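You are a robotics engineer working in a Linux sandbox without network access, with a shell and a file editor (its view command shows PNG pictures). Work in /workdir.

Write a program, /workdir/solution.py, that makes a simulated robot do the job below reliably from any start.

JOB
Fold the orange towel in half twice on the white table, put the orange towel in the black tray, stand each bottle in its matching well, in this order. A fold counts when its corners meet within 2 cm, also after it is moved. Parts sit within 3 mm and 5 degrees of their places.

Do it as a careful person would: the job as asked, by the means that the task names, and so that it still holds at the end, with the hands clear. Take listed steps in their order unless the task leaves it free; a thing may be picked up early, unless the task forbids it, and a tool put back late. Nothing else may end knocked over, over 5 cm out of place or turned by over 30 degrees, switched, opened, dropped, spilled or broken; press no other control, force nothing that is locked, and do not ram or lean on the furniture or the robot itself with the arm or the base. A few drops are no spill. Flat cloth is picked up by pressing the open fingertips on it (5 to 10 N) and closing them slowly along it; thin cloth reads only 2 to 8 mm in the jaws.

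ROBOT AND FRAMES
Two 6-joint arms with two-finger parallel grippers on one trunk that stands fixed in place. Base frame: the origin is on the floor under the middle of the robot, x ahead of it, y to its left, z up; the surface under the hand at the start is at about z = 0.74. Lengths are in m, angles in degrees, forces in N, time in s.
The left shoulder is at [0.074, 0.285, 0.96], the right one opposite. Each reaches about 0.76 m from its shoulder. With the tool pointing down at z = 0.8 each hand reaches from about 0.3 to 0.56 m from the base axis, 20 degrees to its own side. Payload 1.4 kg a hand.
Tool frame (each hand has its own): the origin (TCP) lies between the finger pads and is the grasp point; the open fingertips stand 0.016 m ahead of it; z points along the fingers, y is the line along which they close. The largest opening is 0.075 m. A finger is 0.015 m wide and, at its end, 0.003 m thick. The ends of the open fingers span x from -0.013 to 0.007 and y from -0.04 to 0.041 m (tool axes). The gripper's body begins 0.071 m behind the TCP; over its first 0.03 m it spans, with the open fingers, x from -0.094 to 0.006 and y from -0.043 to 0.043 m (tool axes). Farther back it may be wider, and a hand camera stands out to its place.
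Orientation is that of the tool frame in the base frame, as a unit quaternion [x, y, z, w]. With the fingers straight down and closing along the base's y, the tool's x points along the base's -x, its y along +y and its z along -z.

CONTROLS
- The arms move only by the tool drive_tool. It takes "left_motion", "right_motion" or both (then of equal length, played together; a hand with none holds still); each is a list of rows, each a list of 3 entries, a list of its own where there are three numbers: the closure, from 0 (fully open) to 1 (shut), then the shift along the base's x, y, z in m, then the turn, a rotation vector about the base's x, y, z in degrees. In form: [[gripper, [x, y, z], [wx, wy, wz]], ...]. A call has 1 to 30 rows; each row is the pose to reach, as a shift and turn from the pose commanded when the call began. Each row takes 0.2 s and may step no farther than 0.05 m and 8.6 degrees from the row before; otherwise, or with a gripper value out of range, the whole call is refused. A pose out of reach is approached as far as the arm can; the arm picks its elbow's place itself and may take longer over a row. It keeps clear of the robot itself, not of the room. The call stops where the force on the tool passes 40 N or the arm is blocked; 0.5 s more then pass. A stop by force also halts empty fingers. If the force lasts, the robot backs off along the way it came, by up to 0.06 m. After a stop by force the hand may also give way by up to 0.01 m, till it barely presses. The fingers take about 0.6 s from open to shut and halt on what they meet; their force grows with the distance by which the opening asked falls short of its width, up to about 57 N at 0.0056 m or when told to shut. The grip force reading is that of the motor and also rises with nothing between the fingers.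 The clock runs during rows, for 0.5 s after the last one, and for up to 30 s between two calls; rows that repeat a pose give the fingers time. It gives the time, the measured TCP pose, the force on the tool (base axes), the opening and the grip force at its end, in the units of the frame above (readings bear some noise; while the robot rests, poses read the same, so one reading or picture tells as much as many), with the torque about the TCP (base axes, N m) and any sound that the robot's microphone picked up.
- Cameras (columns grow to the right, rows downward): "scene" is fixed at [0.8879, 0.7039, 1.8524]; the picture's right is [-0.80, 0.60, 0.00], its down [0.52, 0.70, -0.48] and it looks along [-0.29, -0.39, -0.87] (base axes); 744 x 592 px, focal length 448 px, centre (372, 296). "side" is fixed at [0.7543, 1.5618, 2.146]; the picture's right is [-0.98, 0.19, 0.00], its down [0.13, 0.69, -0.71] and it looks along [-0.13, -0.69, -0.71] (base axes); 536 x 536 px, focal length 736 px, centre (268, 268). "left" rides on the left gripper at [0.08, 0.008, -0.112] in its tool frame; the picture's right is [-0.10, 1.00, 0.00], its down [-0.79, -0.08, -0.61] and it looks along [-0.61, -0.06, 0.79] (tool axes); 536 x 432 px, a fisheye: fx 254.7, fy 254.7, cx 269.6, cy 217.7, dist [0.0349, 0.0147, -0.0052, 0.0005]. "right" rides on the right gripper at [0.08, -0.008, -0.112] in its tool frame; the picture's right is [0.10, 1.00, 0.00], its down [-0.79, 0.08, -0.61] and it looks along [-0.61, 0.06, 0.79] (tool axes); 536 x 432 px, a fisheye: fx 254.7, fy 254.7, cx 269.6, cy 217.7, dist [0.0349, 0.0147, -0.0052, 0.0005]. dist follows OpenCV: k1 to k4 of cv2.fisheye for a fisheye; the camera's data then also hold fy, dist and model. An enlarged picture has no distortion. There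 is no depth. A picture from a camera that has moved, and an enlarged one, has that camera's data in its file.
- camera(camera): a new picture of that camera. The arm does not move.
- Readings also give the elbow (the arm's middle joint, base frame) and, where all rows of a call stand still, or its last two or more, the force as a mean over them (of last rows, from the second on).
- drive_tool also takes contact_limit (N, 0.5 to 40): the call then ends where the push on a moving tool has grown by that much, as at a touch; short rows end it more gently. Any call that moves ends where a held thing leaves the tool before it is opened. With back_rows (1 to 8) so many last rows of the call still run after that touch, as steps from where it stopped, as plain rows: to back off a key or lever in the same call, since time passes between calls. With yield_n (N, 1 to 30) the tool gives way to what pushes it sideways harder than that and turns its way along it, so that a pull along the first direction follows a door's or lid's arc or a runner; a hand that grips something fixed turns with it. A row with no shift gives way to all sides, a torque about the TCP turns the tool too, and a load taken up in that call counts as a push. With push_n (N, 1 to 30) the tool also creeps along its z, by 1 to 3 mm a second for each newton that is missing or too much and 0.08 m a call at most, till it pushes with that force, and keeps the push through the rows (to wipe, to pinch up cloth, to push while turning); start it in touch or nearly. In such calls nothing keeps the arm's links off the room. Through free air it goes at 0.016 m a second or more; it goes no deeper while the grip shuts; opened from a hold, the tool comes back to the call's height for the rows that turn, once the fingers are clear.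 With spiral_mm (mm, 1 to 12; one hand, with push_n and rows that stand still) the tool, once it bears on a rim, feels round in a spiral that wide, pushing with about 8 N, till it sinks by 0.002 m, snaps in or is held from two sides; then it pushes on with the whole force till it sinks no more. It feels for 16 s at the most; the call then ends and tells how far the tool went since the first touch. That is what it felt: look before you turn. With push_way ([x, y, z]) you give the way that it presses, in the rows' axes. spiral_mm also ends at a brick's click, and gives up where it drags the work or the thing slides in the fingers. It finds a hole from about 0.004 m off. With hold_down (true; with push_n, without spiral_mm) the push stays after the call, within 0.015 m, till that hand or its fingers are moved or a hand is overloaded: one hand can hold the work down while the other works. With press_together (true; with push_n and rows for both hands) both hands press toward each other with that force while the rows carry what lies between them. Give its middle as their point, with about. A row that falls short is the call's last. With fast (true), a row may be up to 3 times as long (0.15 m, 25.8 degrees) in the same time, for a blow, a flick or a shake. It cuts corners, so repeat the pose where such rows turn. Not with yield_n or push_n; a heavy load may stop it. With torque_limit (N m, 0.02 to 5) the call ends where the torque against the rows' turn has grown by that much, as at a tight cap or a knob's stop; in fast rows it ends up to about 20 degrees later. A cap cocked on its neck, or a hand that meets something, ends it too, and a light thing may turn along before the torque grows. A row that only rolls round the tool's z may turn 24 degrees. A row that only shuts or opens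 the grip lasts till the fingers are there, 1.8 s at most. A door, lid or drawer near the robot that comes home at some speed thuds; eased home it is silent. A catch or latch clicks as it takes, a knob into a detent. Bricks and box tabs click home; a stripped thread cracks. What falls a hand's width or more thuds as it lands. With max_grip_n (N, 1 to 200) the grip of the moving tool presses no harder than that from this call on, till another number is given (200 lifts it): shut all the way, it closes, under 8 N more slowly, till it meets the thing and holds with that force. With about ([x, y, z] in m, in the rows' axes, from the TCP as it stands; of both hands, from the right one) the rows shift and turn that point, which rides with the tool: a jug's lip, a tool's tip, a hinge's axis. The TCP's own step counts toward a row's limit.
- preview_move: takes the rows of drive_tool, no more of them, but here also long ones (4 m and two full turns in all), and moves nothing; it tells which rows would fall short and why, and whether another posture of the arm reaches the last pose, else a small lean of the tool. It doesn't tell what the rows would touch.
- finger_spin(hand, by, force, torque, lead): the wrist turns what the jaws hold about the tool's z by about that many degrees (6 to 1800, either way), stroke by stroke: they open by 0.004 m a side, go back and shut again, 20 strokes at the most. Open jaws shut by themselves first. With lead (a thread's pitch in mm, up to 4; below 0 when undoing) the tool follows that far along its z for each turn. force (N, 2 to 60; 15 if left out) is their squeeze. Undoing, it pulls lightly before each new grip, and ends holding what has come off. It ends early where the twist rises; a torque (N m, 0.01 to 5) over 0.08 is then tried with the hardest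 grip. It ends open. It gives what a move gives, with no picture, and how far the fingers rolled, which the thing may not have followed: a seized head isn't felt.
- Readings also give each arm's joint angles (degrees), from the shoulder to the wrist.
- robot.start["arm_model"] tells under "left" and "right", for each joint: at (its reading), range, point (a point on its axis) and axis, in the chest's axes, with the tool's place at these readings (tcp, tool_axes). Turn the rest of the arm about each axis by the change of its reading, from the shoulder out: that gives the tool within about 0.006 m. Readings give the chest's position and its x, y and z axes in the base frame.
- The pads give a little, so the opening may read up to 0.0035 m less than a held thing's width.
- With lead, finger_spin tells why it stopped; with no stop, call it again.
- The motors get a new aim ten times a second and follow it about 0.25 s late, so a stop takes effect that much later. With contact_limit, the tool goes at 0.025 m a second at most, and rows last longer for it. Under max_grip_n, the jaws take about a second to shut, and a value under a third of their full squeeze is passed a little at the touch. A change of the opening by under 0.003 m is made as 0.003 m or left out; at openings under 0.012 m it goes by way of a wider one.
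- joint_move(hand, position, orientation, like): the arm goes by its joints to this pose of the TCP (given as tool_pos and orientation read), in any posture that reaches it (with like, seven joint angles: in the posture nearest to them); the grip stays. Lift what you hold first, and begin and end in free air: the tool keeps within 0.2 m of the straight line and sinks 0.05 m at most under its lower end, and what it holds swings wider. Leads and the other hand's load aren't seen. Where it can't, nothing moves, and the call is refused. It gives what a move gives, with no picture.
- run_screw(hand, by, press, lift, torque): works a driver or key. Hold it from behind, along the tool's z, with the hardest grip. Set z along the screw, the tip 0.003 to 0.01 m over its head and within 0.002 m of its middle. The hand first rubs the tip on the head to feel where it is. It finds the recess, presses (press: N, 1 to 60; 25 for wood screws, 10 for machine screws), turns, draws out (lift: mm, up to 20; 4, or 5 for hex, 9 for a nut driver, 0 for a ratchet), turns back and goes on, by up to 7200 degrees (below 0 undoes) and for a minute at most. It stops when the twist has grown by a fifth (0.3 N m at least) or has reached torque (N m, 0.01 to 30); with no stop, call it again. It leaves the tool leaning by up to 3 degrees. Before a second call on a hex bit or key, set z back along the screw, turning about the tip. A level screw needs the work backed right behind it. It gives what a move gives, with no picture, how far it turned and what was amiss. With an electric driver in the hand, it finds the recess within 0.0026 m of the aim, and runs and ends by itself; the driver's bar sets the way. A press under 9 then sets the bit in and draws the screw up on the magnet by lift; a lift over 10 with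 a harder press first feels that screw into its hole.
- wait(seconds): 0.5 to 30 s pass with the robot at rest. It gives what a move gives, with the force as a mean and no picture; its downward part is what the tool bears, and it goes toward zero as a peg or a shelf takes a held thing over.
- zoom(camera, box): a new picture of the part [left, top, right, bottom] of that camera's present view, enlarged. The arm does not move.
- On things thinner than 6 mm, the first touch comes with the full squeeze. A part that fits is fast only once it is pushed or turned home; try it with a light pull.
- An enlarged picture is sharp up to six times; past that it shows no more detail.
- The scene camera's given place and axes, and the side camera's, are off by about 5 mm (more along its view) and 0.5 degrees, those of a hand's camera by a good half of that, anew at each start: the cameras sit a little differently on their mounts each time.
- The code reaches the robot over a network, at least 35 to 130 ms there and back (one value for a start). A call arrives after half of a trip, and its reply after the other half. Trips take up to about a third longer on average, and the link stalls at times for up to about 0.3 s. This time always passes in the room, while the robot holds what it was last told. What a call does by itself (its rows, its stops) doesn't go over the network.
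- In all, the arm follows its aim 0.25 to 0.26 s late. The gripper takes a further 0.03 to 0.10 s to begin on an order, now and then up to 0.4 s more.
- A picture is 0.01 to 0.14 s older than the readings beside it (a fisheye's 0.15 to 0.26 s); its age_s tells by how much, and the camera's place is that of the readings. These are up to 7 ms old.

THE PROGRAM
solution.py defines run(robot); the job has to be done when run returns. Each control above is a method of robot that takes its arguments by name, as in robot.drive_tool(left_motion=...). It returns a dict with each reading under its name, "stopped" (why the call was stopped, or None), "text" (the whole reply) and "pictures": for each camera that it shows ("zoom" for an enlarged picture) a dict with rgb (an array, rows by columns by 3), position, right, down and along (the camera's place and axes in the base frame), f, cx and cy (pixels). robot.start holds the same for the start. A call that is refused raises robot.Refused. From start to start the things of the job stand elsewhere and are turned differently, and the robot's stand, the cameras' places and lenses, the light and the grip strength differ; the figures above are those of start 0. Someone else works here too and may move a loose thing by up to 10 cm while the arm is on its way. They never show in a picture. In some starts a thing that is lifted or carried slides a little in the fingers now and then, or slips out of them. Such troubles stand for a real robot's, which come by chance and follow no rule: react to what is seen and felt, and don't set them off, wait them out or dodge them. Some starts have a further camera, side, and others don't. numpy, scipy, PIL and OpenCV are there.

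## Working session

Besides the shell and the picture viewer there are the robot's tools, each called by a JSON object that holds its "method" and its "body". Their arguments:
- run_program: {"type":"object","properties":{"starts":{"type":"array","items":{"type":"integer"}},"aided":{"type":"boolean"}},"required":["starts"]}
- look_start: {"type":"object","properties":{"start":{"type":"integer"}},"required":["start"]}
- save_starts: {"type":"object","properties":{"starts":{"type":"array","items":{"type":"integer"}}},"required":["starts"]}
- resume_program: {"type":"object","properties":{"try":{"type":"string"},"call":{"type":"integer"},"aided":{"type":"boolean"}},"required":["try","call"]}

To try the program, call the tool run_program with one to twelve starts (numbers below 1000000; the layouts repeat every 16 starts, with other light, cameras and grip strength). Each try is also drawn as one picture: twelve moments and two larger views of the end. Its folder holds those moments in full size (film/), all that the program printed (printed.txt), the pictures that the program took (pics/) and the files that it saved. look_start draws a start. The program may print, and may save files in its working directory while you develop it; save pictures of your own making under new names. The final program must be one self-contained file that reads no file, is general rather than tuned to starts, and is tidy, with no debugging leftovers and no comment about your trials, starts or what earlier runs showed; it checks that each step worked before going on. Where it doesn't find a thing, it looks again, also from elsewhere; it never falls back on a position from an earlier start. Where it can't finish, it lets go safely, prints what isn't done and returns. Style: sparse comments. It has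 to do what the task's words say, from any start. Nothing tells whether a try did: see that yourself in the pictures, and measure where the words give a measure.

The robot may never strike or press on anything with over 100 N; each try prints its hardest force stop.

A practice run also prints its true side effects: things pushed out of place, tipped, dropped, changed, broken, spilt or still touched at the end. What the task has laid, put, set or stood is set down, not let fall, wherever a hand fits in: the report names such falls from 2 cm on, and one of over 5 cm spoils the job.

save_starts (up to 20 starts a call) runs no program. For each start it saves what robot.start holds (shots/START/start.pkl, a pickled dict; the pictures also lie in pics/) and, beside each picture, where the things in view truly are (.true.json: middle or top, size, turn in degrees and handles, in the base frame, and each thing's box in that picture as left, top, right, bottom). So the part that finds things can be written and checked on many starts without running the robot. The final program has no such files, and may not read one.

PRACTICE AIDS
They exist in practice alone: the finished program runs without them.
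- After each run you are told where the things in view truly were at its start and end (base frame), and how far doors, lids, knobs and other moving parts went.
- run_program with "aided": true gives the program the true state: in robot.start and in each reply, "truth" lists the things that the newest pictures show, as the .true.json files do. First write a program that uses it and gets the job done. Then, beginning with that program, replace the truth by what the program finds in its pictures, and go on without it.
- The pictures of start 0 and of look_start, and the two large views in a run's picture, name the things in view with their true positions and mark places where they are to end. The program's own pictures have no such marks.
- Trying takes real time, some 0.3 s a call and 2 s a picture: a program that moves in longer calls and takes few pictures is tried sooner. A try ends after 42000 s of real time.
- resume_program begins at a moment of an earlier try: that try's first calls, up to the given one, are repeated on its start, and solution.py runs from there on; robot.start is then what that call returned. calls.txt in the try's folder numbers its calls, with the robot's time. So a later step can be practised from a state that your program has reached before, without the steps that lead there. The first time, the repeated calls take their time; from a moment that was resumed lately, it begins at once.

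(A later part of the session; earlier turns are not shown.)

```bash
cd /workdir && cat src/e_*.py src/d_*.py
```

```text
Corner = namedtuple('Corner', 'tip out clean opening')
DIAGONALS = {'NR': 225, 'NL': 135, 'FL': 45, 'FR': 315}
ONE_LAYER, TWO_LAYERS, ROLLED = np.array([[0.001, 0.005], [0.002, 0.008], [0.005, 0.01]])


class Shape:
    """The outline of the towel as it lies, running anticlockwise, and its corners."""
    STEP = 0.002

    def __init__(self, rim, hidden, area):
        self.rim, self.hidden, self.area = rim, hidden, area
        self.middle = (rim.min(0) + rim.max(0)) / 2
        self.corners = self._corners()

    @classmethod
    def find(cls, view, middle, half=0.42, z=TABLE + 0.005, table=None):
        cell = half / 220
        grid = at(lattice(middle[:2] - half, middle[:2] + half, cell), z)
        seen = (view.sample(view.clear, grid) > 0.5).astype(np.uint8)
        seen[[0, -1]], seen[:, [0, -1]] = 0, 0
        if table:
            seen[~table.holds(grid, -0.03)] = 0
        cloth = cv2.GaussianBlur(view.sample(view.tint('orange'), grid), (0, 0), 1.0) * seen > 0.5
        rims = cv2.findContours(cloth.astype(np.uint8), cv2.RETR_EXTERNAL, cv2.CHAIN_APPROX_NONE)[0]
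        rim = max(rims, key=cv2.contourArea, default=None)
        if rim is None or cv2.contourArea(rim) < 400:
            return None
        cols, rows = rim[::-1, 0].T
        points, hidden = grid[rows, cols, :2], cv2.erode(seen, np.ones((5, 5), np.uint8))[rows, cols] == 0
        points = (np.roll(points, 1, 0) + points + np.roll(points, -1, 0)) / 3
        run = np.concatenate([[0], np.cumsum(np.linalg.norm(np.diff(points, axis=0), axis=1))])
        even = np.stack([np.interp(np.arange(0, run[-1], cls.STEP), run, c) for c in (*points.T, hidden)], -1)
        return cls(even[:, :2], even[:, 2] > 0, cv2.contourArea(rim) * cell ** 2)

    def _corners(self):
        n = len(self.rim)
        back, ahead = (unit(np.roll(self.rim, k, 0) - self.rim) for k in (10, -10))
        bend = np.degrees(np.arctan2(back[:, 1] * ahead[:, 0] - back[:, 0] * ahead[:, 1], (back * ahead).sum(1))) % 360
        corners = []
        for i in np.flatnonzero((bend < 150) & (bend <= np.min([np.roll(bend, k) for k in range(-10, 11)], 0))):
            if self.hidden[np.arange(i - 6, i + 7) % n].any():
                continue
            arms, rough = [], 0.0
            for side in (-1, 1):
                index = (i + side * np.arange(3, 26)) % n
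                points = self.rim[index[~self.hidden[index]]]
                arms.append(unit(points[len(points) // 2:].mean(0) - points[:len(points) // 2].mean(0)))
                rough = max(rough, np.abs((points - points.mean(0)) @ [-arms[-1][1], arms[-1][0]]).max())
            opening = (heading(arms[0]) - heading(arms[1])) % 360
            clean = ramp(abs(opening - 88), 32, 10) * ramp(rough, 0.005, 0.0018)
            corners.append(Corner(self.rim[i], -way(heading(arms[1]) + opening / 2), float(clean), opening))
        return [corner for corner in corners if corner.opening < 160]

    def nearest(self, point):
        return self.rim[np.linalg.norm(self.rim - point, axis=1).argmin()]

    def masked(self, point):
        return (np.linalg.norm(self.rim[self.hidden] - point, axis=1) < 0.05).any()

    def extreme(self, out):
        """The part of the outline that lies farthest in one direction, as a corner."""
        reach = np.where(self.hidden, -9, self.rim @ out)
        return Corner(self.rim[reach > reach.max() - 0.003].mean(0), out, 0.0, 170.0)

    def corner(self, toward):
        """What serves best as the corner that points about this way."""
        out = way(toward)
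        return max(self.corners + [self.extreme(out)],
                   key=lambda c: c.clean + 0.4 * ramp(c.opening, 150, 100) + 0.8 * c.out @ out + 10 * c.tip @ out)

    def quad(self):
        return {name: self.corner(out) for name, out in DIAGONALS.items()}

    def neighbour(self, name, steps):
        """The tip of the corner that comes so many steps after this one."""
        names = list(DIAGONALS)
        return self.quad[names[names.index(name) + steps - 4]].tip

    def lack(self, name, steps):
        return SIDE * (1, 2 ** 0.5)[steps == 2] - dist(self.quad[name].tip, self.neighbour(name, steps))

    @property
    def flat(self):
        """Whether it shows four square corners a full side apart, with straight edges between them."""
        corners = list(self.quad.values())
        return all(a.clean > 0.25 and abs(dist(a.tip, b.tip) - SIDE) < 0.033 and self.strays(b.tip, a.tip) < 0.017
                   for a, b in zip(corners, corners[1:] + corners[:1]))

    def oblong(self):
        """The corners of the least rectangle round it, near right, near left, far left, far right, and how full that is."""
        middle, size, spin = cv2.minAreaRect(self.rim.astype(np.float32))
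        box = cv2.boxPoints((middle, size, spin)).astype(float)
        return np.array([box[(box @ way(out)).argmax()] for out in (225, 135, 45, 315)]), self.area / (size[0] * size[1])

    def strays(self, a, b):
        """How far the outline departs from the straight line, on its way from one point to another."""
        i, j = (np.linalg.norm(self.rim - p, axis=1).argmin() for p in (a, b))
        index = np.arange(i, i + (j - i) % len(self.rim) + 1) % len(self.rim)
        return np.abs((self.rim[index] - a) @ way(heading(b - a) + 90))[~self.hidden[index]].max(initial=0)


def tip_near(view, guess, out, z, radius, band=1.0):
    """The outermost bit of towel around a point, or None where the towel does not end there; z gives its lower and upper face."""
    grid = lattice(guess - radius, guess + radius, 0.001)
    around = (np.linalg.norm(grid - guess, axis=-1) < radius) & (np.abs((grid - guess) @ [-out[1], out[0]]) < band)
    cloth = np.all([view.sample(view.tint('orange'), at(grid, level)) > 0.5 for level in z], 0) & around
    count, labels, stats, _ = cv2.connectedComponentsWithStats(cv2.morphologyEx(cloth.astype(np.uint8), cv2.MORPH_OPEN, np.ones((3, 3), np.uint8)))
    if count < 2 or stats[1:, cv2.CC_STAT_AREA].max() < 30:
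        return None
    points = grid[labels == 1 + stats[1:, cv2.CC_STAT_AREA].argmax()]
    reach = points @ out
    tip = points[reach > reach.max() - 0.0012].mean(0)
    return tip if dist(tip, guess) < radius - 0.004 and view.sample(view.clear, at([tip + 0.004 * out], z[1]))[0] > 0.5 else None


def edge_near(view, guess, out, z, radius):
    """Where the towel ends on the line through a point."""
    seen = tip_near(view, guess, out, z, radius, 0.004)
    return None if seen is None else guess + out * ((seen - guess) @ out)


def corner_near(view, guess, out, z, radius):
    """Where the outermost edges of a corner would meet, whichever layer they belong to."""
    guess = tip_near(view, guess, out, z, radius)
    if guess is None:
        return None
    sides = way(heading(out) + np.array([45, -45]))
    edges = [edge_near(view, guess - 0.022 * other, side, z, 0.025) for side, other in (sides, sides[::-1])]
    return guess + sum(side * ((edge - guess) @ side) for side, edge in zip(sides, edges) if edge is not None)


def grip_rot(arm, point, yaw, slack=(0,), bank=np.eye(3), least=-20):
    """A turn of the hand that reaches the table here and closes about across yaw, or None."""
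    best = (-1e9, None)
    for off, tilt in itertools.product(slack, range(least, 43, 4)):
        rot = bank @ tool_rot(yaw + off, tilt)
        margin = min(arm.margin(at(point, z) - rot @ TIPS, rot) for z in (TABLE - 0.012, TABLE + 0.05))
        score = min(margin, 25) - 0.1 * abs(tilt) - 0.1 * abs(wrap(off, 180)) - 0.01 * abs(wrap(yaw + off - arm.radial(point)))
        best = max(best, (score, rot, margin), key=lambda b: b[0])
    return best[1] if best[2] > 14 else None


def pinch(arm, corner, offset, rot, width, locate, within=0.003, faces=ONE_LAYER):
    """Presses the open fingertips down at an offset from a corner of the towel and shuts them along the table.

    Gives the corner and where the fingers met. The corner is measured anew close by, unless it is too ragged for that (locate is None).
    """
    if rot is None:
        raise Setback('the towel is out of reach')
    drop = abs(rot[2, 1]) * width / 2
    pose = lambda xy, z: (at(xy, z + drop + abs(rot[2, 0]) * TIP_HALF) - rot @ TIPS, rot)
    hover = corner.tip + offset - 0.015 * rot[:2, 0]
    arm.travel(*arm.eased(at(hover, TABLE + 0.1), rot), width)
    arm.follow([arm.eased(at(hover, TABLE + 0.05 + drop), rot, 12)], 0.03)
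    view = arm.look()
    seen = locate and locate(view, corner.tip, corner.out, arm.floor + faces, 0.045)
    tip = corner.tip if seen is None else seen
    beyond, *inside = view.sample(view.tint('orange'), at(tip - corner.out * np.array([[-0.035], [0.02], [0.04], [0.06]]), TABLE))
    if max(inside) < 0.5 or locate and beyond > 0.5:
        raise Setback('the towel is not where it was')
    LOG('hover', arm.hand, 1000 * (tip - corner.tip))
    give = float(np.clip(0.06 * dist(tip, arm.kin.base) ** 2, 0.005, 0.012))
    aim, deep = tip + offset + (arm.aim - arm.pos)[:2], np.clip(arm.floor, TABLE - 0.003, TABLE + 0.003) - give - 0.001
    for attempt in range(4):
        arm.follow([pose(aim, deep + 0.04)], 0.02)
        arm.follow([pose(aim, deep)], 0.008)
        view = locate and arm.look()
        if abs(arm.lowest - TABLE) > 0.025:
            raise Setback('the hand did not get down to the table')
        arm.floor = arm.lowest
        seen = locate and locate(view, tip, corner.out, arm.floor + faces, 0.03)
        tip = tip if seen is None else seen
        miss = tip + offset - arm.tips[:2]
        LOG('touch', arm.hand, 'floor', arm.floor, 'miss', 1000 * miss, seen is None, rig_force(arm))
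        if attempt == 3 or np.linalg.norm(miss) < within and arm.floor - deep > give / 2:
            break
        aim, deep = aim + miss, min(arm.floor - give, TABLE)
        arm.shift(UP * (arm.floor + 0.025 - deep))
    wanted = 8 if drop < 0.003 else 3
    if arm.force[2] > wanted + 5:
        deep = max(deep, arm.floor - max(0.003, (arm.floor - deep) * (wanted + 3) / arm.force[2]))
    for _ in range(3):
        if arm.force[2] > wanted:
            break
        deep, before = deep - 0.004, arm.floor
        arm.follow([pose(aim, deep)])
        arm.floor = arm.lowest
        if before - arm.floor < 0.0015:
            break
    shut = arm.shut_along([pose(aim, deep - drop * ramp(row, 0.5, 10)) for row in range(1, 14)], 3, max_grip_n=40)
    grip = arm.tips[:2]
    LOG('shut', arm.hand, 1000 * (arm.tips - at(tip + offset, arm.floor)), rig_force(arm))
    arm.follow([pose(aim, arm.floor + 0.025 - drop)], 0.02)
    LOG('held', arm.hand, arm.width)
    if not shut or arm.width < 0.001:
        raise Setback('the fingers did not catch the towel')
    return tip, grip


def scoop(arm, corner, offset, rot, width, locate, faces):
    """A pinch with a banked hand, tried up to three times, each a little otherwise."""
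    if rot is None:
        raise Setback('the towel is out of reach')
    closing = rot[:2, 1] * math.copysign(1, rot[:2, 1] @ offset)
    for left, deeper, bank in ((2, 0, 0), (1, 0.003, -2), (0, 0, 2)):
        try:
            return pinch(arm, corner, offset + deeper * closing, leaning(heading(closing), bank) @ rot, width, locate, faces=faces)
        except Setback as setback:
            LOG('setback', setback)
            let_go(arm)
            if not left:
                raise


def let_go(arm, width=0.04, back=np.zeros(2)):
    arm.open(width, max_grip_n=200)
    arm.shift(at(back, 0.015))
    arm.travel(*arm.eased(at(arm.tips, TABLE + 0.12), arm.aim_rot))


class Kinematics:
    """Closed-form reach of one arm, with lengths taken from the arm model."""

    def __init__(self, model, chest):
        p, axes = np.array(model['point']), np.array(model['axis'])
        self.base, self.height = p[0][:2] + chest[:2], p[1][2] + chest[2]
        self.offset = dist(p[1][:2], p[0][:2])
        self.upper, self.fore = dist(p[3], p[1]), dist(p[4], p[3])
        self.kink = model['at'][3] - math.degrees(math.acos(unit(p[3] - p[1]) @ unit(p[4] - p[3])))
        centre = p[6] + axes[6] * ((p[5] - p[6]) @ axes[6])
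        self.wrist = dist(centre, p[4])
        self.centre = np.array(model['tool_axes']) @ (centre - np.array(model['tcp']))

    def angles(self, pos, rot):
        """The six joints' angles for a pose, in radians, and how far the arm could still stretch."""
        w = pos + rot @ self.centre
        slew = math.atan2(w[1] - self.base[1], w[0] - self.base[0])
        c, s = math.cos(slew), math.sin(slew)
        x, y, z = (np.array([[c, s, 0], [-s, c, 0], [0, 0, 1]]) @ rot).T
        pitch = math.atan2(z[0], z[2]) % (2 * math.pi)
        out = math.hypot(w[0] - self.base[0], w[1] - self.base[1]) - self.offset - self.wrist * math.sin(pitch)
        up = w[2] - self.height - self.wrist * math.cos(pitch)
        span = math.hypot(out, up)
        bend = math.acos(max(-1, min(1, (span ** 2 - self.upper ** 2 - self.fore ** 2) / (2 * self.upper * self.fore))))
        shoulder = math.atan2(out, up) - math.atan2(self.fore * math.sin(bend), self.upper + self.fore * math.cos(bend))
        roll = -math.atan2(*(v[0] * math.cos(pitch) - v[2] * math.sin(pitch) for v in (y, x)))
        side = -math.atan2(z[1], math.hypot(z[0], z[2]))
        return np.array([slew, shoulder, bend, pitch - shoulder - bend, side, roll]), self.upper + self.fore - span

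    def pose(self, angles):
        links, slopes = np.array([self.upper, self.fore, self.wrist]), np.cumsum(angles[1:4])
        slew = cv2.Rodrigues(UP * angles[0])[0]
        rot = slew
        for axis in ([0, slopes[2], 0.0], [angles[4], 0, 0.0], [0.0, 0, angles[5]]):
            rot = rot @ cv2.Rodrigues(np.array(axis))[0]
        w = slew @ [self.offset + links @ np.sin(slopes), 0, self.height + links @ np.cos(slopes)]
        return w + [*self.base, 0] - rot @ self.centre, rot

    def offset_pose(self, pos, rot, offsets):
        """The pose that results when the joints stand off by so much."""
        angles = self.angles(pos, rot)[0]
        moved, turned = self.pose(angles + offsets)
        return pos + moved - self.pose(angles)[0], turned

    def margin(self, pos, rot, offsets, most_roll):
        """Room left to the nearest limit, in degrees or, for the stretch, millimetres."""
        angles, stretch = self.angles(pos, rot)
        slew, shoulder, bend, wrist, side, roll = np.degrees(angles - offsets)
        return min(1000 * stretch, 170 - bend - self.kink, 88 - abs(wrist - self.kink), 88 - abs(side), most_roll - abs(roll),
                   118 - shoulder, shoulder + 60, 120 - abs(slew))


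def between(a, b, t):
    """A pose between two; the hand turns about the vertical the way that faces away from the robot."""
    first, last = (Rot.from_matrix(pose[1] @ DOWN_POSE).as_euler('YXZ') for pose in (a, b))
    if angle(a[1], b[1]) < 60:
        rot = Rot.from_rotvec(Rot.from_matrix(b[1] @ a[1].T).as_rotvec() * t).as_matrix() @ a[1]
    else:
        rot = Rot.from_euler('YXZ', first + (last - first) * t).as_matrix() @ DOWN_POSE
    return a[0] + (b[0] - a[0]) * t, rot


class Arm:
    """One arm: keeps the commanded pose, turns paths into rows and looks through the hand's camera."""

    def __init__(self, rig, hand):
        self.rig, self.hand = rig, hand
        start = rig.robot.start
        self.kin = Kinematics(start['arm_model'][hand], np.array(start['chest position']))
        self.white, self.floor = balance(start['pictures'][hand]['rgb']), TABLE
        self.offsets, self.mount, self.calibrated = np.zeros(6), np.zeros(3), 0.8
        self.aim, self.aim_rot, self.grip = self.pos, self.rot, closure(self.width)

    def true(self, pos, rot, sign=1):
        """A pose as read with the joints' offsets taken out or, with sign -1, the other way round."""
        return self.kin.offset_pose(pos, rot, sign * self.offsets)

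    def correct(self, offsets):
        aim = self.true(self.aim, self.aim_rot, -1)
        self.offsets = offsets
        self.aim, self.aim_rot = self.true(*aim)

    def margin(self, pos, rot, most_roll=124):
        return self.kin.margin(pos, rot, self.offsets, most_roll)

    @property
    def read(self):
        last = self.rig.last
        return np.array(last[self.hand + '_tool_pos'], float), Rot.from_quat(last[self.hand + '_orientation']).as_matrix()

    @property
    def pos(self):
        return self.true(*self.read)[0]

    @property
    def rot(self):
        return self.true(*self.read)[1]

    @property
    def width(self):
        return float(self.rig.last[self.hand + '_width'])

    @property
    def force(self):
        return np.array(self.rig.last[self.hand + '_contact_force'], float)

    @property
    def tips(self):
        return self.pos + self.rot @ TIPS

    @property
    def lowest(self):
        return self.tips[2] - np.abs(self.rot[2, :2]) @ [TIP_HALF, self.width / 2]

    def radial(self, point):
        return heading(point[:2] - self.kin.base)

    def eased(self, point, rot, need=16, about=TIPS):
        """The pose that puts a point of the tool here, leaned and rolled no more than the reach asks for."""
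        best = (-1e9, None)
        for deg in sorted(range(-30, 80, 2), key=abs):
            lean = leaning(self.radial(point), deg) @ rot
            roll = math.degrees(self.kin.angles(point - lean @ about, lean)[0][5] - self.offsets[5])
            lean = lean @ turn(UP, np.clip(roll, -116, 116) - roll)
            pos = point - lean @ about
            best = max(best, (self.margin(pos, lean, 134) - 0.02 * abs(deg), (pos, lean)), key=lambda b: b[0])
            if best[0] > need:
                break
        return best[1]

    def steps(self, path, step=0.04, count=None):
        """Poses one row apart along a path of (position, rotation)."""
        poses, a = [], (self.aim, self.aim_rot)
        for b in path:
            n = count or max(1, math.ceil(dist(a[0], b[0]) / step - 1e-6), math.ceil(angle(a[1], b[1]) / 7.4))
            while True:
                leg = [between(a, b, i / n) for i in range(n + 1)]
                if max(angle(u[1], v[1]) for u, v in zip(leg, leg[1:])) <= 7.5:
                    break
                n += 1
            poses, a = poses + leg[1:], b
        return poses

    def rows(self, poses):
        """The rows for these poses; the grip may be a list of closures, of which the last one stays."""
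        origin, turned = self.true(self.aim, self.aim_rot, -1)
        grips = np.concatenate([np.atleast_1d(self.grip), np.full(len(poses), np.ravel(self.grip)[-1])])
        self.grip = float(grips[-1])
        return [[float(grip), (pos - origin).tolist(), Rot.from_matrix(rot @ turned.T).as_rotvec(degrees=True).tolist()]
                for grip, (pos, rot) in zip(grips, (self.true(*pose, -1) for pose in poses))]

    def follow(self, path, step=0.04, **options):
        return self.rig.play({self: self.steps(path, step)}, **options)

    def shift(self, by, step=0.02, **options):
        return self.follow([(self.aim + by, self.aim_rot)], step, **options)

    def nudge(self, by, turned=np.eye(3), rise=0.02):
        """Corrects the pose by coming at it anew from above and from one side, so that the joints' friction always acts alike."""
        aim, rot = self.aim + by, turned @ self.aim_rot
        out = at(aim[:2] - self.kin.base, 0)
        aside = 0.01 * (np.cross(UP, out) - out)
        return self.follow([(aim + UP * rise + aside, rot), (aim + UP * rise * 0.6, rot), (aim, rot)], 0.012)

    def travel(self, pos, rot, width=None):
        """Goes to a pose by way of a height that is clear of all things."""
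        if width is not None:
            self.grip = closure(width)
        a, b = (self.aim, self.aim_rot), (pos, rot)
        if dist(a[0][:2], b[0][:2]) > 0.03 or angle(a[1], b[1]) > 25:
            corners = [a] + [(at(p, max(p[2], TABLE + 0.17 + 0.06 * abs(r[2, 0]))), r) for p, r in (a, b)] + [b]
        else:
            corners = [a, b]
        path = []
        for u, v in zip(corners, corners[1:]):
            n = math.ceil(max(dist(u[0], v[0]) / 0.04, angle(u[1], v[1]) / 6.5) - 1e-3)
            path += [self.eased(*between(u, v, (i + 1) / n), 10, np.zeros(3)) for i in range(n)]
        return self.follow(path[:-1] + [b], 0.044)

    def open(self, width, rows=2, **options):
        self.grip = closure(width)
        return self.rig.play({self: [(self.aim, self.aim_rot)] * rows}, **options)

    def shut_along(self, poses, lead, **options):
        """Shuts the fingers evenly along these poses; they are told to be shut some rows before the last."""
        self.grip = np.minimum(np.linspace(self.grip, 1 + (1 - self.grip) * lead / (len(poses) - lead), len(poses) + 1)[1:], 1)
        return self.rig.play({self: poses}, **options) or self.open(0, 5)

    def look(self):
        self.rig.wait()
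        pic = self.rig.robot.camera(camera=self.hand)['pictures'][self.hand]
        view, (pos, rot) = View(pic, self.white), self.read
        view.pos, view.rot = self.pos + self.rot @ ((view.pos - pos) @ rot + self.mount), self.rot @ rot.T @ view.rot
        if self.width > MAX_OPEN - 0.002 and self.calibrated < 0.92:
            self.calibrate(view)
        hide_hand(view, self.pos, self.rot, self.width)
        hide_plate(view)
        return view

    @staticmethod
    def coverage(points, pos, rot):
        """The share of these points that the camera sees past the fingers from a pose."""
        rays = unit((points - pos) @ rot - CAMERA)
        ahead = np.degrees(np.arctan2(-rays[:, 0], rays[:, 2]))
        return (ramp(ahead, -10, -4) * ramp(ahead, np.where(np.abs(rays[:, 1]) < 0.17, 48, 32), 26) * (np.abs(rays[:, 1]) < 0.7)).mean()

    def overlook(self, points):
        """Looks at these points from where the camera best takes them in."""
        middle, best = points.mean(0), (-1e9, None)
        for back, z, tilt, spin in itertools.product(np.arange(-0.06, 0.31, 0.03), np.arange(0.93, 1.14, 0.025),
                                                     range(0, 46, 5), (0, -30, 30)):
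            out = self.radial(middle)
            pos, rot = at(middle[:2] - back * way(out), z), leaning(out, tilt) @ tool_rot(out + spin)
            if pos[0] < 0.2 or self.margin(pos, rot) < 12:
                continue
            eye = pos + rot @ CAMERA - middle
            slant = math.degrees(math.acos(unit(eye)[2]))
            score = self.coverage(points, pos, rot) - 0.003 * slant - 0.2 * np.linalg.norm(eye) - 0.0003 * abs(spin)
            best = max(best, (score, (pos, rot)), key=lambda b: b[0])
        self.travel(*best[1], MAX_OPEN)
        return self.look()

    def vantages(self, points, count):
        """Poses that all have these points in view and differ as much as they can."""
        draws, poses = np.random.default_rng(0).uniform(-1, 1, (3000, 6)), []
        for x, y, z, spin, ahead, aside in draws:
            pos = at(points.mean(0)[:2] + [0.17 * x - 0.05, 0.28 * y], 1.01 + 0.08 * z)
            out = self.radial(pos)
            rot = leaning(out, 20 + 25 * ahead) @ leaning(out + 90, 25 * aside) @ tool_rot(out + 70 * spin)
            if pos[0] > 0.23 and self.margin(pos, rot) > 14:
                poses.append((self.coverage(points, pos, rot), pos, rot))
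        poses = [pose[1:] for pose in sorted(poses, key=lambda pose: -pose[0])[:40]]
        angles = np.array([self.kin.angles(*pose)[0] for pose in poses]) * [1, 1, 1, 1, 1, 0.3]
        chosen = [0]
        while len(chosen) < count:
            chosen.append(np.linalg.norm(angles[:, None] - angles[chosen], axis=-1).min(1).argmax())
        return [poses[i] for i in chosen]

    def calibrate(self, view):
        """Measures how the camera sits on its mount from the outline of the open fingers."""
        corners = np.array([[-0.0179, 0.0228], [0.0029, 0.0043], [0.0026, 0.0014], [-0.0067, 0.0013], [-0.032, 0.0062]])
        edge = np.concatenate([np.linspace(a, b, 4, endpoint=False) for a, b in zip(corners, corners[1:])])
        edge, pos, rot = at(edge + [0, MAX_OPEN / 2], 0.0185), self.pos, self.rot
        x, found = view.fit(lambda x: [(pos + (e + x) @ rot.T, 1) for e in (edge[::-1], edge * [1, -1, 1])], [0.004, 0.004, 0.005])
        if found > self.calibrated:
            self.mount, self.calibrated = self.mount - x, found
            view.pos = view.pos - rot @ x
            LOG('mount', self.hand, 1000 * self.mount, found)

    def park(self):
        side = math.copysign(1, self.kin.base[1])
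        self.travel(*self.eased(np.array([0.28, 0.42 * side, 0.98]), tool_rot(20 * side)), MAX_OPEN)


class Rig:
    """Both arms and the latest readings."""

    def __init__(self, robot):
        self.robot, self.last = robot, robot.start
        self.left, self.right = Arm(self, 'left'), Arm(self, 'right')

    def play(self, plans, **options):
        """Runs poses on one or both arms; tells whether they got there."""
        n = max(len(poses) for poses in plans.values())
        for i in range(0, n, 30):
            parts = {arm: (poses + poses[-1:] * n)[i:min(n, i + 30)] for arm, poses in plans.items()}
            self.last = self.robot.drive_tool(**options, **{arm.hand + '_motion': arm.rows(poses) for arm, poses in parts.items()})
            arrived, short = not self.last['stopped'], 'out of reach' in self.last['text']
            for arm, poses in parts.items():
                arm.aim, arm.aim_rot = poses[-1]
                astray = dist(arm.pos, arm.aim) > (0.012 if short else 0.045) or angle(arm.rot, arm.aim_rot) > (3 if short else 12)
                LOG('call', arm, astray)
                if astray or self.last['stopped']:
                    arm.aim, arm.aim_rot, arrived = arm.pos, arm.rot, False
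            if not arrived:
                return False
        return True

    def together(self, paths, step=0.03, **options):
        """Moves both arms through paths of equally many legs, leg by leg in step."""
        plans, start = {arm: [] for arm in paths}, {arm: (arm.aim, arm.aim_rot) for arm in paths}
        for legs in zip(*paths.values()):
            n = max(len(arm.steps([leg], step)) for arm, leg in zip(paths, legs))
            for arm, leg in zip(paths, legs):
                plans[arm] += arm.steps([leg], count=n)
                arm.aim, arm.aim_rot = leg
        for arm in paths:
            arm.aim, arm.aim_rot = start[arm]
        return self.play(plans, **options)

    def wait(self):
        self.last = self.robot.wait(seconds=0.5)
```

```bash
cd /workdir && cat src/a_*.py src/h_*.py; cat dev/dbg2.py dev/s_fb.py; cat dev/mk.sh dev/st.sh
```

```text
"""Folds a towel twice, lays it in the tray and stands the bottles in their wells."""
import contextlib
import copy
import functools
import itertools
import math
from collections import namedtuple

import cv2
import numpy as np
from scipy.optimize import least_squares
from scipy.spatial.transform import Rotation as Rot

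TABLE = 0.74
MAX_OPEN = 0.075
UP = np.array([0.0, 0.0, 1.0])
DOWN_POSE = np.diag([-1.0, 1.0, -1.0])
TIPS = np.array([0.0, 0.0, 0.016])
TIP_HALF = 0.0035
PLATE = np.array([0.163, 0.44, 0.885])
CAMERA = np.array([0.08, 0.0, -0.112])
FINGER = np.array([[0.004, 0, 0.016], [0.004, 0.003, 0.016], [-0.003, 0, 0.016], [0.006, 0.025, -0.05],
                   [0.006, 0.025, -0.065], [0.006, 0, -0.065], [-0.07, 0, -0.065]])


class Setback(Exception):
    """A step did not work out and has to be begun anew."""


def unit(v):
    v = np.asarray(v, float)
    return v / (np.linalg.norm(v, axis=-1, keepdims=True) + 1e-12)


def dist(a, b):
    return float(np.linalg.norm(np.asarray(a, float) - np.asarray(b, float)))


def at(xy, z):
    xy = np.asarray(xy, float)[..., :2]
    return np.concatenate([xy, np.broadcast_to(z, xy.shape[:-1])[..., None]], -1)


def heading(v):
    return math.degrees(math.atan2(v[1], v[0]))


def way(deg):
    return np.stack([np.cos(np.radians(deg)), np.sin(np.radians(deg))], -1)


def wrap(deg, period=360.0):
    return (deg + period / 2) % period - period / 2


def turn(axis, deg):
    return cv2.Rodrigues(unit(axis) * math.radians(deg))[0]


def swing(a, b):
    """The least turn that takes one direction into another."""
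    return turn(np.cross(a, b), math.degrees(math.atan2(np.linalg.norm(np.cross(a, b)), np.dot(a, b))))


def angle(r0, r1):
    return math.degrees(math.acos(np.clip((np.trace(r0.T @ r1) - 1) / 2, -1, 1)))


def lattice(low, high, cell):
    return np.stack(np.meshgrid(*(np.arange(a, b, cell) for a, b in zip(low, high))), -1)


def ramp(x, zero, one):
    return np.clip((x - zero) / (one - zero), 0, 1)


def tool_rot(yaw, tilt=0.0):
    """Fingers down, leaning by tilt towards yaw, closing level and across yaw."""
    return turn(UP, yaw) @ turn([0, 1, 0], -tilt) @ DOWN_POSE


def leaning(toward, deg):
    """Swings fingers that point down by deg towards a heading."""
    return turn(at(way(toward - 90), 0), deg)


def plate_gap(points):
    """Distance of points from the plate that carries the arms."""
    return np.max([points[..., 0] - PLATE[0], np.abs(points[..., 1]) - PLATE[1], points[..., 2] - PLATE[2], 0.83 - points[..., 2]], 0)


def closure(width):
    return float(np.clip(1 - width / MAX_OPEN, 0, 1))


def find_tray(arm, known=None):
    """Looks for the tray where it was last seen, else all over the table."""
    middle = known.middle[:2] if known else np.array([0.4, -0.1])
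    for shift in ([0, 0], [0, 0.06], [0.08, 0], [-0.08, 0], [0, -0.1], [0.1, 0.1], [-0.08, 0.1]):
        view = arm.overlook(at(middle + shift + box_rim(TRAY_HALF + (0 if known else 0.03), 3), TABLE + RIM / 2))
        tray = Tray.find(view, known and known.colours)
        if tray:
            return Tray(at(tray.middle, TABLE + RIM), heading(tray.rot[:, 0]), tray.colours)
    raise Setback('the tray is not to be seen')


def true_arms(rig):
    """Finds the offsets of both arms' joints from several views of the tray, and gives the tray."""
    arms, sights = [rig.right, rig.left], []
    rig.left.park()
    tray = find_tray(rig.right)

    def misfit(x):
        level, rows = turn(UP, x[14]), [x[:12] / 0.03, x[14:]]
        for i, read, middle, rot in sights:
            pos, turned = arms[i].kin.offset_pose(*read, x[6 * i:6 * i + 6])
            rows += [(pos + turned @ middle - at(x[12:14], TABLE + RIM)) / 0.003,
                     cv2.Rodrigues(turned @ rot @ level.T)[0].ravel() / [0.01, 0.01, 0.005]]
        return np.concatenate(rows)

    x = np.concatenate([np.zeros(12), tray.middle[:2], [0.0]])
    for i, arm in enumerate(arms):
        for pose in arm.vantages(at(tray.middle[:2] + box_rim(TRAY_HALF, 3), TABLE + RIM), 5):
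            arm.travel(*pose, MAX_OPEN)
            seen = Tray.find(arm.look(), tray.colours)
            LOG('tray', arm.hand, seen and 1000 * seen.middle, seen and Rot.from_matrix(seen.rot).as_rotvec(degrees=True))
            if seen:
                sights.append((i, arm.read, (seen.middle - arm.pos) @ arm.rot, arm.rot.T @ seen.rot))
                x = least_squares(misfit, x, loss='soft_l1', f_scale=2).x
                arm.correct(x[6 * i:6 * i + 6])
        arm.park()
    rig.right.correct(x[:6])
    tray = Tray(at(x[12:14], TABLE + RIM), x[14], tray.colours)
    LOG('offsets', np.degrees(x[:6]), np.degrees(x[6:12]), 1000 * x[12:14], x[14], np.abs(misfit(x)).mean())
    LOG('keep', rig, tray)
    return tray


def run(robot):
    rig, undone = Rig(robot), ['fold the towel and put it in the tray', 'stand the bottles in their wells']
    try:
        towel = TowelJob(rig, true_arms(rig))
        if towel.work():
            del undone[0]
            LOG('stage', 'bottles')
            undone = [f'stand the {colour} bottle in its well' for colour in BottleJob(rig, towel.tray, towel.table).stand_all()]
    except Setback as setback:
        print('Stopped:', setback)
    for arm in (rig.right, rig.left):
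        arm.park()
    print('Not done: ' + '; '.join(undone) if undone else 'Done.')


import os, pickle, traceback
np.set_printoptions(precision=4, suppress=True, linewidth=200)
_log = open('log.txt', 'a', buffering=1)
_state = {'t': 0, 'calls': 0, 'pic': 0, 'marks': []}


def rig_force(arm):
    return arm.rig.last[arm.hand + '_contact_force']


def stack(C):
    M = (1000 * C).round().astype(int)
    print('   raw', M.tolist(), file=_log)
    if max(dist(p, q) for p in C for q in C) > 0.3 and np.ptp(C[:, 0]) > np.ptp(C[:, 1]):
        M = M[np.argsort(M[:, 0])]
        return [v.tolist() for pair in (M[:2], M[2:]) for pair in [pair[np.argsort(pair[:, 2])]] for v in (pair[0], pair[1] - pair[0])]
    if max(dist(p, q) for p in C for q in C) < 0.1:
        M = M[np.argsort(M[:, 2])]
        return ('ALL', round(1000 * max(dist(p[:2], q[:2]) for p in C for q in C)), M[0].tolist(), (M[1:] - M[0]).tolist())
    M = M[np.argsort(M[:, 1])]
    out = []
    for pair in (M[:2], M[2:]):
        pair = pair[np.argsort(pair[:, 2])]
        out += [pair[0].tolist(), (pair[1] - pair[0]).tolist()]
    return out


NAMES = {'green': 'wax', 'yellow': 'compound', 'blue': 'sealant', 'red': 'polish', 'white': 'glaze'}


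def true_of(name):
    return next((t for t in _state.get('all', []) if t['name'] == name and 'centre' in t), None)


def _fmt(a):
    if isinstance(a, Bottle):
        t = true_of(NAMES[a.colour] + ' bottle')
        return f'foot {_fmt(1000 * a.foot)} err {t and _fmt(1000 * (a.point(a.height / 2) - t["centre"]))}'
    if isinstance(a, (float, np.floating)):
        return f'{a:.4f}'
    if isinstance(a, np.ndarray) and a.size and np.abs(a).max() > 1.5:
        return str(a.round(1))
    if isinstance(a, (list, tuple)):
        return '(' + ' '.join(_fmt(b) for b in a) + ')'
    return str(a)


def LOG(tag, *a):
    if tag == 'call':
        arm, astray = a
        known = ('time', 'left_', 'right_', 'chest', 'left joints', 'right joints', 'stops so far')
        ex = ' | '.join(l for l in arm.rig.last['text'].split('\n') if not l.startswith(known))
        if not (ex or astray):
            return
        a = (arm.hand, 'astray' if astray else '', 1000 * (arm.pos - arm.aim), round(angle(arm.rot, arm.aim_rot), 1), ex[:160])
    if tag in ('shape', 'pull'):
        _state['marks'].append((_state['pic'], tag, (a[0].rim, a[0].hidden, [tuple(c) for c in a[0].corners]) if tag == 'shape' else (a[0][1], tuple(a[0][2]), a[0][3])))
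        pickle.dump(_state['marks'], open('marks.pkl', 'wb'))
        a = (a[0].area / SIDE ** 2, a[0].hidden.mean(), _state.get('towel')) if tag == 'shape' else (a[0][0], a[0][1], a[0][2].tip, a[0][2].clean, a[0][3])
    if tag == 'keep':
        rig, tray = a
        pickle.dump(({x.hand: (x.offsets, x.mount) for x in (rig.left, rig.right)}, vars(tray)), open(f'/workdir/dev/starts/{start_no()}_cal.pkl', 'wb'))
        return
    if tag == 'hang' and not _state.get('hang'):
        return
    if tag in ('snap', 'hang'):
        tag = 'snap'
        if not _state.get('aided'):
            return
        rig, P, half = a
        if 'scene' not in _state:
            _state['scene'] = View(rig.robot.start['pictures']['scene'], 255.0)
        v = _state['scene']
        c, h = v.project(P), half * v.f / ((P - v.pos) @ v.rot[:, 2])
        H, W = v.rgb.shape[:2]
        rig.robot.zoom(camera='scene', box=[int(max(0, c[0] - h * W / H)), int(max(0, c[1] - h)), int(min(W, c[0] + h * W / H)), int(min(H, c[1] + h))])
        C = _state.get('corners')
        a = () if C is None else stack(C)
    if tag == 'stub':
        arm, out = a
        seen = tip_near(arm.look(), arm.tips[:2], out, arm.tips[2] + 0.003, 0.04)
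        C = _state['corners']
        a = (arm.hand, None if seen is None else 1000 * (seen - arm.tips[:2]), 1000 * (C[np.linalg.norm(C - arm.tips, axis=1).argmin()] - arm.tips))
    if tag == 'side':
        if not _state.get('close'):
            return
        a[0].robot.zoom(camera='left', box=[90, 10, 450, 300])
        tag, a = 'snap', stack(_state['corners'])
    if tag == 'landed':
        if not _state.get('close'):
            return
        for arm in (a[0].left, a[0].right)[:3 - len(a)]:
            arm.look([150, 110, 390, 303])
        a = [round(arm.lowest - arm.floor, 4) for arm in (a[0].left, a[0].right)]
    if tag == 'sight':
        b, t = true_of(NAMES[a[-1]] + ' bottle'), true_of('black tray')
        if b and t:
            well = np.array(t['centre']) + turn(UP, t['yaw'] + 90) @ [(a[-2] - 2) * WELL_PITCH, WELL_ROW, 0.015]
            a = (*a[:-2], 'true', 1000 * (well - at(b['centre'], b['foot_top_z'][0])), b['tilt'])
    if tag == 'placed':
        b, t = true_of(NAMES[a[1]] + ' bottle'), true_of('black tray')
        a = (a[1], b and (b['centre'], b['tilt']), t and (t['centre'], t['yaw']))
    if tag == 'truth':
        a = (*a, _state.get('towel'))
    print(f"[{_state['calls']} p{_state['pic']}]", tag, *map(_fmt, a), file=_log)


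class Proxy:
    def __init__(self, robot):
        self._r, self.Refused = robot, robot.Refused
        self.start = robot.start
        _state['aided'] = 'truth' in self.start
        if self.start['time'] > 0.1:
            self.start.update(robot.wait(seconds=0.5))
            _state['aided'] = True
            self.start.update(pickle.load(open(f'/workdir/dev/starts/{start_no()}.pkl', 'rb')))
        else:
            os.makedirs('/workdir/dev/starts', exist_ok=True)
            pickle.dump({k: self.start[k] for k in ('arm_model', 'pictures')}, open(f'/workdir/dev/starts/{start_no()}.pkl', 'wb'))

    def __getattr__(self, name):
        def call(**k):
            r = getattr(self._r, name)(**k)
            _state['calls'] += 1
            _state['t'] = r.get('time', _state['t'])
            if name in ('camera', 'zoom'):
                _state['pic'] += 1
                _state['all'] = r.get('truth', [])
                for t in r.get('truth', []):
                    if t['name'] == 'black tray' and 'centre' in t:
                        if dist(t['centre'], _state.setdefault('tray', t['centre'])) > 0.0015:
                            LOG('traymoved', 1000 * (np.array(t['centre']) - _state['tray']))
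                            _state['tray'] = t['centre']
                    if t['name'] == 'orange towel' and 'own_corners' in t:
                        _state['corners'] = np.array(t['own_corners'])
                        _state['towel'] = (1000 * _state['corners'][:, :2]).round().astype(int).tolist(), t['lies_open']
            return r
        return call


def start_no():
    return int(os.getcwd().split('start')[-1].split('_')[0])


def resumed(robot):
    rig = Rig(robot)
    arms, tray = pickle.load(open(f'/workdir/dev/starts/{start_no()}_cal.pkl', 'rb'))
    for arm in (rig.left, rig.right):
        arm.offsets, arm.mount = arms[arm.hand]
        arm.aim, arm.aim_rot = arm.pos, arm.rot
    t = Tray(tray['middle'], 0)
    vars(t).update(tray)
    return rig, t


_run = run


def run(robot):
    try:
        globals().get('stage', _run)(Proxy(robot))
        LOG('end', _state['t'])
    except Exception:
        LOG('crash', traceback.format_exc())


def cached(robot):
    if robot.start['time'] < 0.1 and not os.path.exists(f'/workdir/dev/starts/{start_no()}_cal.pkl'):
        rig = Rig(robot)
        return rig, true_arms(rig)
    rig, tray = resumed(robot)
    if robot.start['time'] < 0.1:
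        rig.left.park()
        rig.right.park()
    return rig, tray


def keep_view(name, views, **more):
    pickle.dump(dict(views=[(v.pos, v.rot, v.f, v.c, v.k, v.rgb.astype(np.float16), v.clear) for v in views], corners=_state.get('corners'), **more), open(f'{name}_{_state["pic"]}.pkl', 'wb'))


def stage(robot):
    rig, tray = resumed(robot)
    job = TowelJob(rig, tray)
    job.middle = np.array([max(job.brink + 0.15, 0.41) - SIDE / 4, job.low[1] + 0.08])
    job.folds = 2
    LOG('stage', 'stow')
    job.stow()
    job.settle()
#!/bin/bash
# mk.sh [stage] : dev build (with dev/s_STAGE.py as entry) ; mk.sh final : the program without logging
cd /workdir
if [ "$1" = final ]; then
  cat src/[a-h]_*.py | grep -v '^ *LOG(' > solution.py
else
  cat src/[a-h]_*.py dev/dbg2.py > solution.py
  [ -n "$1" ] && cat dev/s_$1.py >> solution.py
fi
python3 -m py_compile solution.py && rm -rf __pycache__ && wc -l solution.py
#!/bin/bash
# st.sh RUNS: the stow's log
for r in "$@"; do for d in /workdir/runs/${r}_start*; do echo "== $(basename $d)"; awk '/stage stow/,/stage bottles/' $d/log.txt | grep -v "shape\|hover\|raw\|oblong\|press\|stage\|mount" | sed -E 's/^\[[0-9]+ (p[0-9]+)\]/\1/; s/\.[0-9]{4}( |\)|$)/\1/g; s/ +/ /g' | cut -c1-110 | paste -sd'|' ; done; done
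```

```bash
cd /workdir && cat dev/p.py; ls runs | tail -20; ls runs/127_start30 runs/127_start30/pics | head -80; bash dev/st.sh 127 128
```

```text
# p.py cols width RUN:START n n a-b ... : montage of pictures by ordinal
exec(open('/workdir/dev/off.py').read())
ims=[]
for a in sys.argv[3:]:
    if ':' in a: P,name=pics(a),a; continue
    r=[int(v) for v in a.split('-')]
    for n in range(r[0],min(r[-1]+1,len(P))):
        im=np.ascontiguousarray(cv2.imread(P[n])[...,::-1]); w=int(sys.argv[2])
        im=cv2.resize(im,(w,im.shape[0]*w//im.shape[1]),interpolation=cv2.INTER_AREA)
        cv2.putText(im,f'{name} p{n}',(3,14),0,.5,(0,255,255),1); ims.append(im)
save(ims,int(sys.argv[1]))
120_start13
121_start14
122_start1
123_start13
124_start16
124_start17
124_start19
124_start20
124_start21
124_start22
124_start24
124_start25
124_start28
124_start29
124_start30
124_start31
125_start30
126_start17
127_start30
128_start17
runs/127_start30:
calls.txt
film
film.png
log.txt
marks.pkl
pics
printed.txt
solution.py

runs/127_start30/pics:
261_left.json
261_left.png
264_left.json
264_left.png
265_zoom.json
265_zoom.png
273_left.json
273_left.png
276_left.json
276_left.png
277_zoom.json
277_zoom.png
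285_left.json
285_left.png
288_left.json
288_left.png
289_zoom.json
289_zoom.png
297_left.json
297_left.png
300_left.json
300_left.png
301_zoom.json
301_zoom.png
304_left.json
304_left.png
308_left.json
308_left.png
313_left.json
313_left.png
318_left.json
318_left.png
324_zoom.json
324_zoom.png
326_zoom.json
326_zoom.png
328_zoom.json
328_zoom.png
332_zoom.json
332_zoom.png
337_right.json
337_right.png
339_right.json
339_right.png
340_zoom.json
340_zoom.png
== 127_start30
p3 snap ALL 10 (489 306 745) ((2 2 6) (3 3 12) (-7 6 20))|p3 loose 61 -198|p6 snap ALL 10 (555 169 745) ((1 -3 6) (2 -5 12) (7 4 19))|p6 loose -40 -96|p9 snap ALL 11 (378 177 745) ((-3 0 6) (-6 0 12) (3 -6 20))|p9 loose -142 5|p12 snap ALL 11 (452 140 745) ((-4 0 6) (-6 -1 12) (4 -6 20))|p12 loose -137 0|p15 touch left floor 0 miss [-4.8 -4.4] False (-1 0 4)|p16 touch left floor 0 miss [-1 -0.2532] False (-0 -0 1)|p16 shut left [ 7.4 -4.7 -1.5] (0 0 3)|p16 held left 0|p17 snap ALL 15 (447 134 777) ((-1 7 0) (9 -4 13) (-3 -3 18))|p18 snap ALL 12 (484 -84 824) ((-3 8 0) (3 0 17) (-9 1 18))|p19 snap ALL 12 (403 -191 777) ((2 -7 2) (7 -3 19) (-4 1 22))|p20 snap ALL 34 (427 -216 748) ((-27 21 12) (-32 11 21) (-21 7 23))|p23 snap ALL 30 (433 -221 747) ((-23 10 1) (-30 3 9) (-22 -2 18))|p23 stowed [ -82.5 -120.7] [116.8 67.4] 0 0|p23 end 427
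== 128_start17
p3 snap ALL 18 (421 225 743) ((11 -2 2) (18 1 12) (6 -8 26))|p3 loose 51 -189|p6 snap ALL 18 (503 123 743) ((-3 -12 2) (-1 -18 11) (-9 -6 25))|p6 loose -46 -91|p9 snap ALL 19 (336 120 743) ((-12 6 1) (-19 4 11) (-7 13 24))|p9 loose -147 9|p12 snap ALL 19 (445 77 743) ((-12 3 1) (-19 0 11) (-8 10 24))|p12 loose -136 -0|p15 touch right floor 0 miss [-5.9 -5.6] False (0 0 4)|p16 touch right floor 0 miss [1.9 0.4] False (0 -0 2)|p16 shut right [-0.3 1.7 1.8] (-2 -2 3)|p16 held right 0|p17 snap ALL 13 (435 87 759) ((-4 -7 10) (-9 -9 19) (2 -2 40))|p18 snap ALL 19 (442 -122 820) ((-1 -4 11) (-4 -4 21) (11 7 37))|p19 snap ALL 22 (361 -241 764) ((0 -3 12) (-1 -1 23) (16 12 34))|p20 snap ALL 26 (371 -255 747) ((-19 4 8) (-26 2 19) (-6 9 35))|p23 snap ALL 29 (370 -257 747) ((-20 4 5) (-29 1 10) (-12 2 20))|p23 stowed [ -95.5 -103.5] [101.7 96.1] 0 0|p23 end 430
```

```bash
cd /workdir && python3 dev/p.py 4 420 127:30 15-23 128:17 15-23 2>&1 | tail -1
```

```text
(no output)
```

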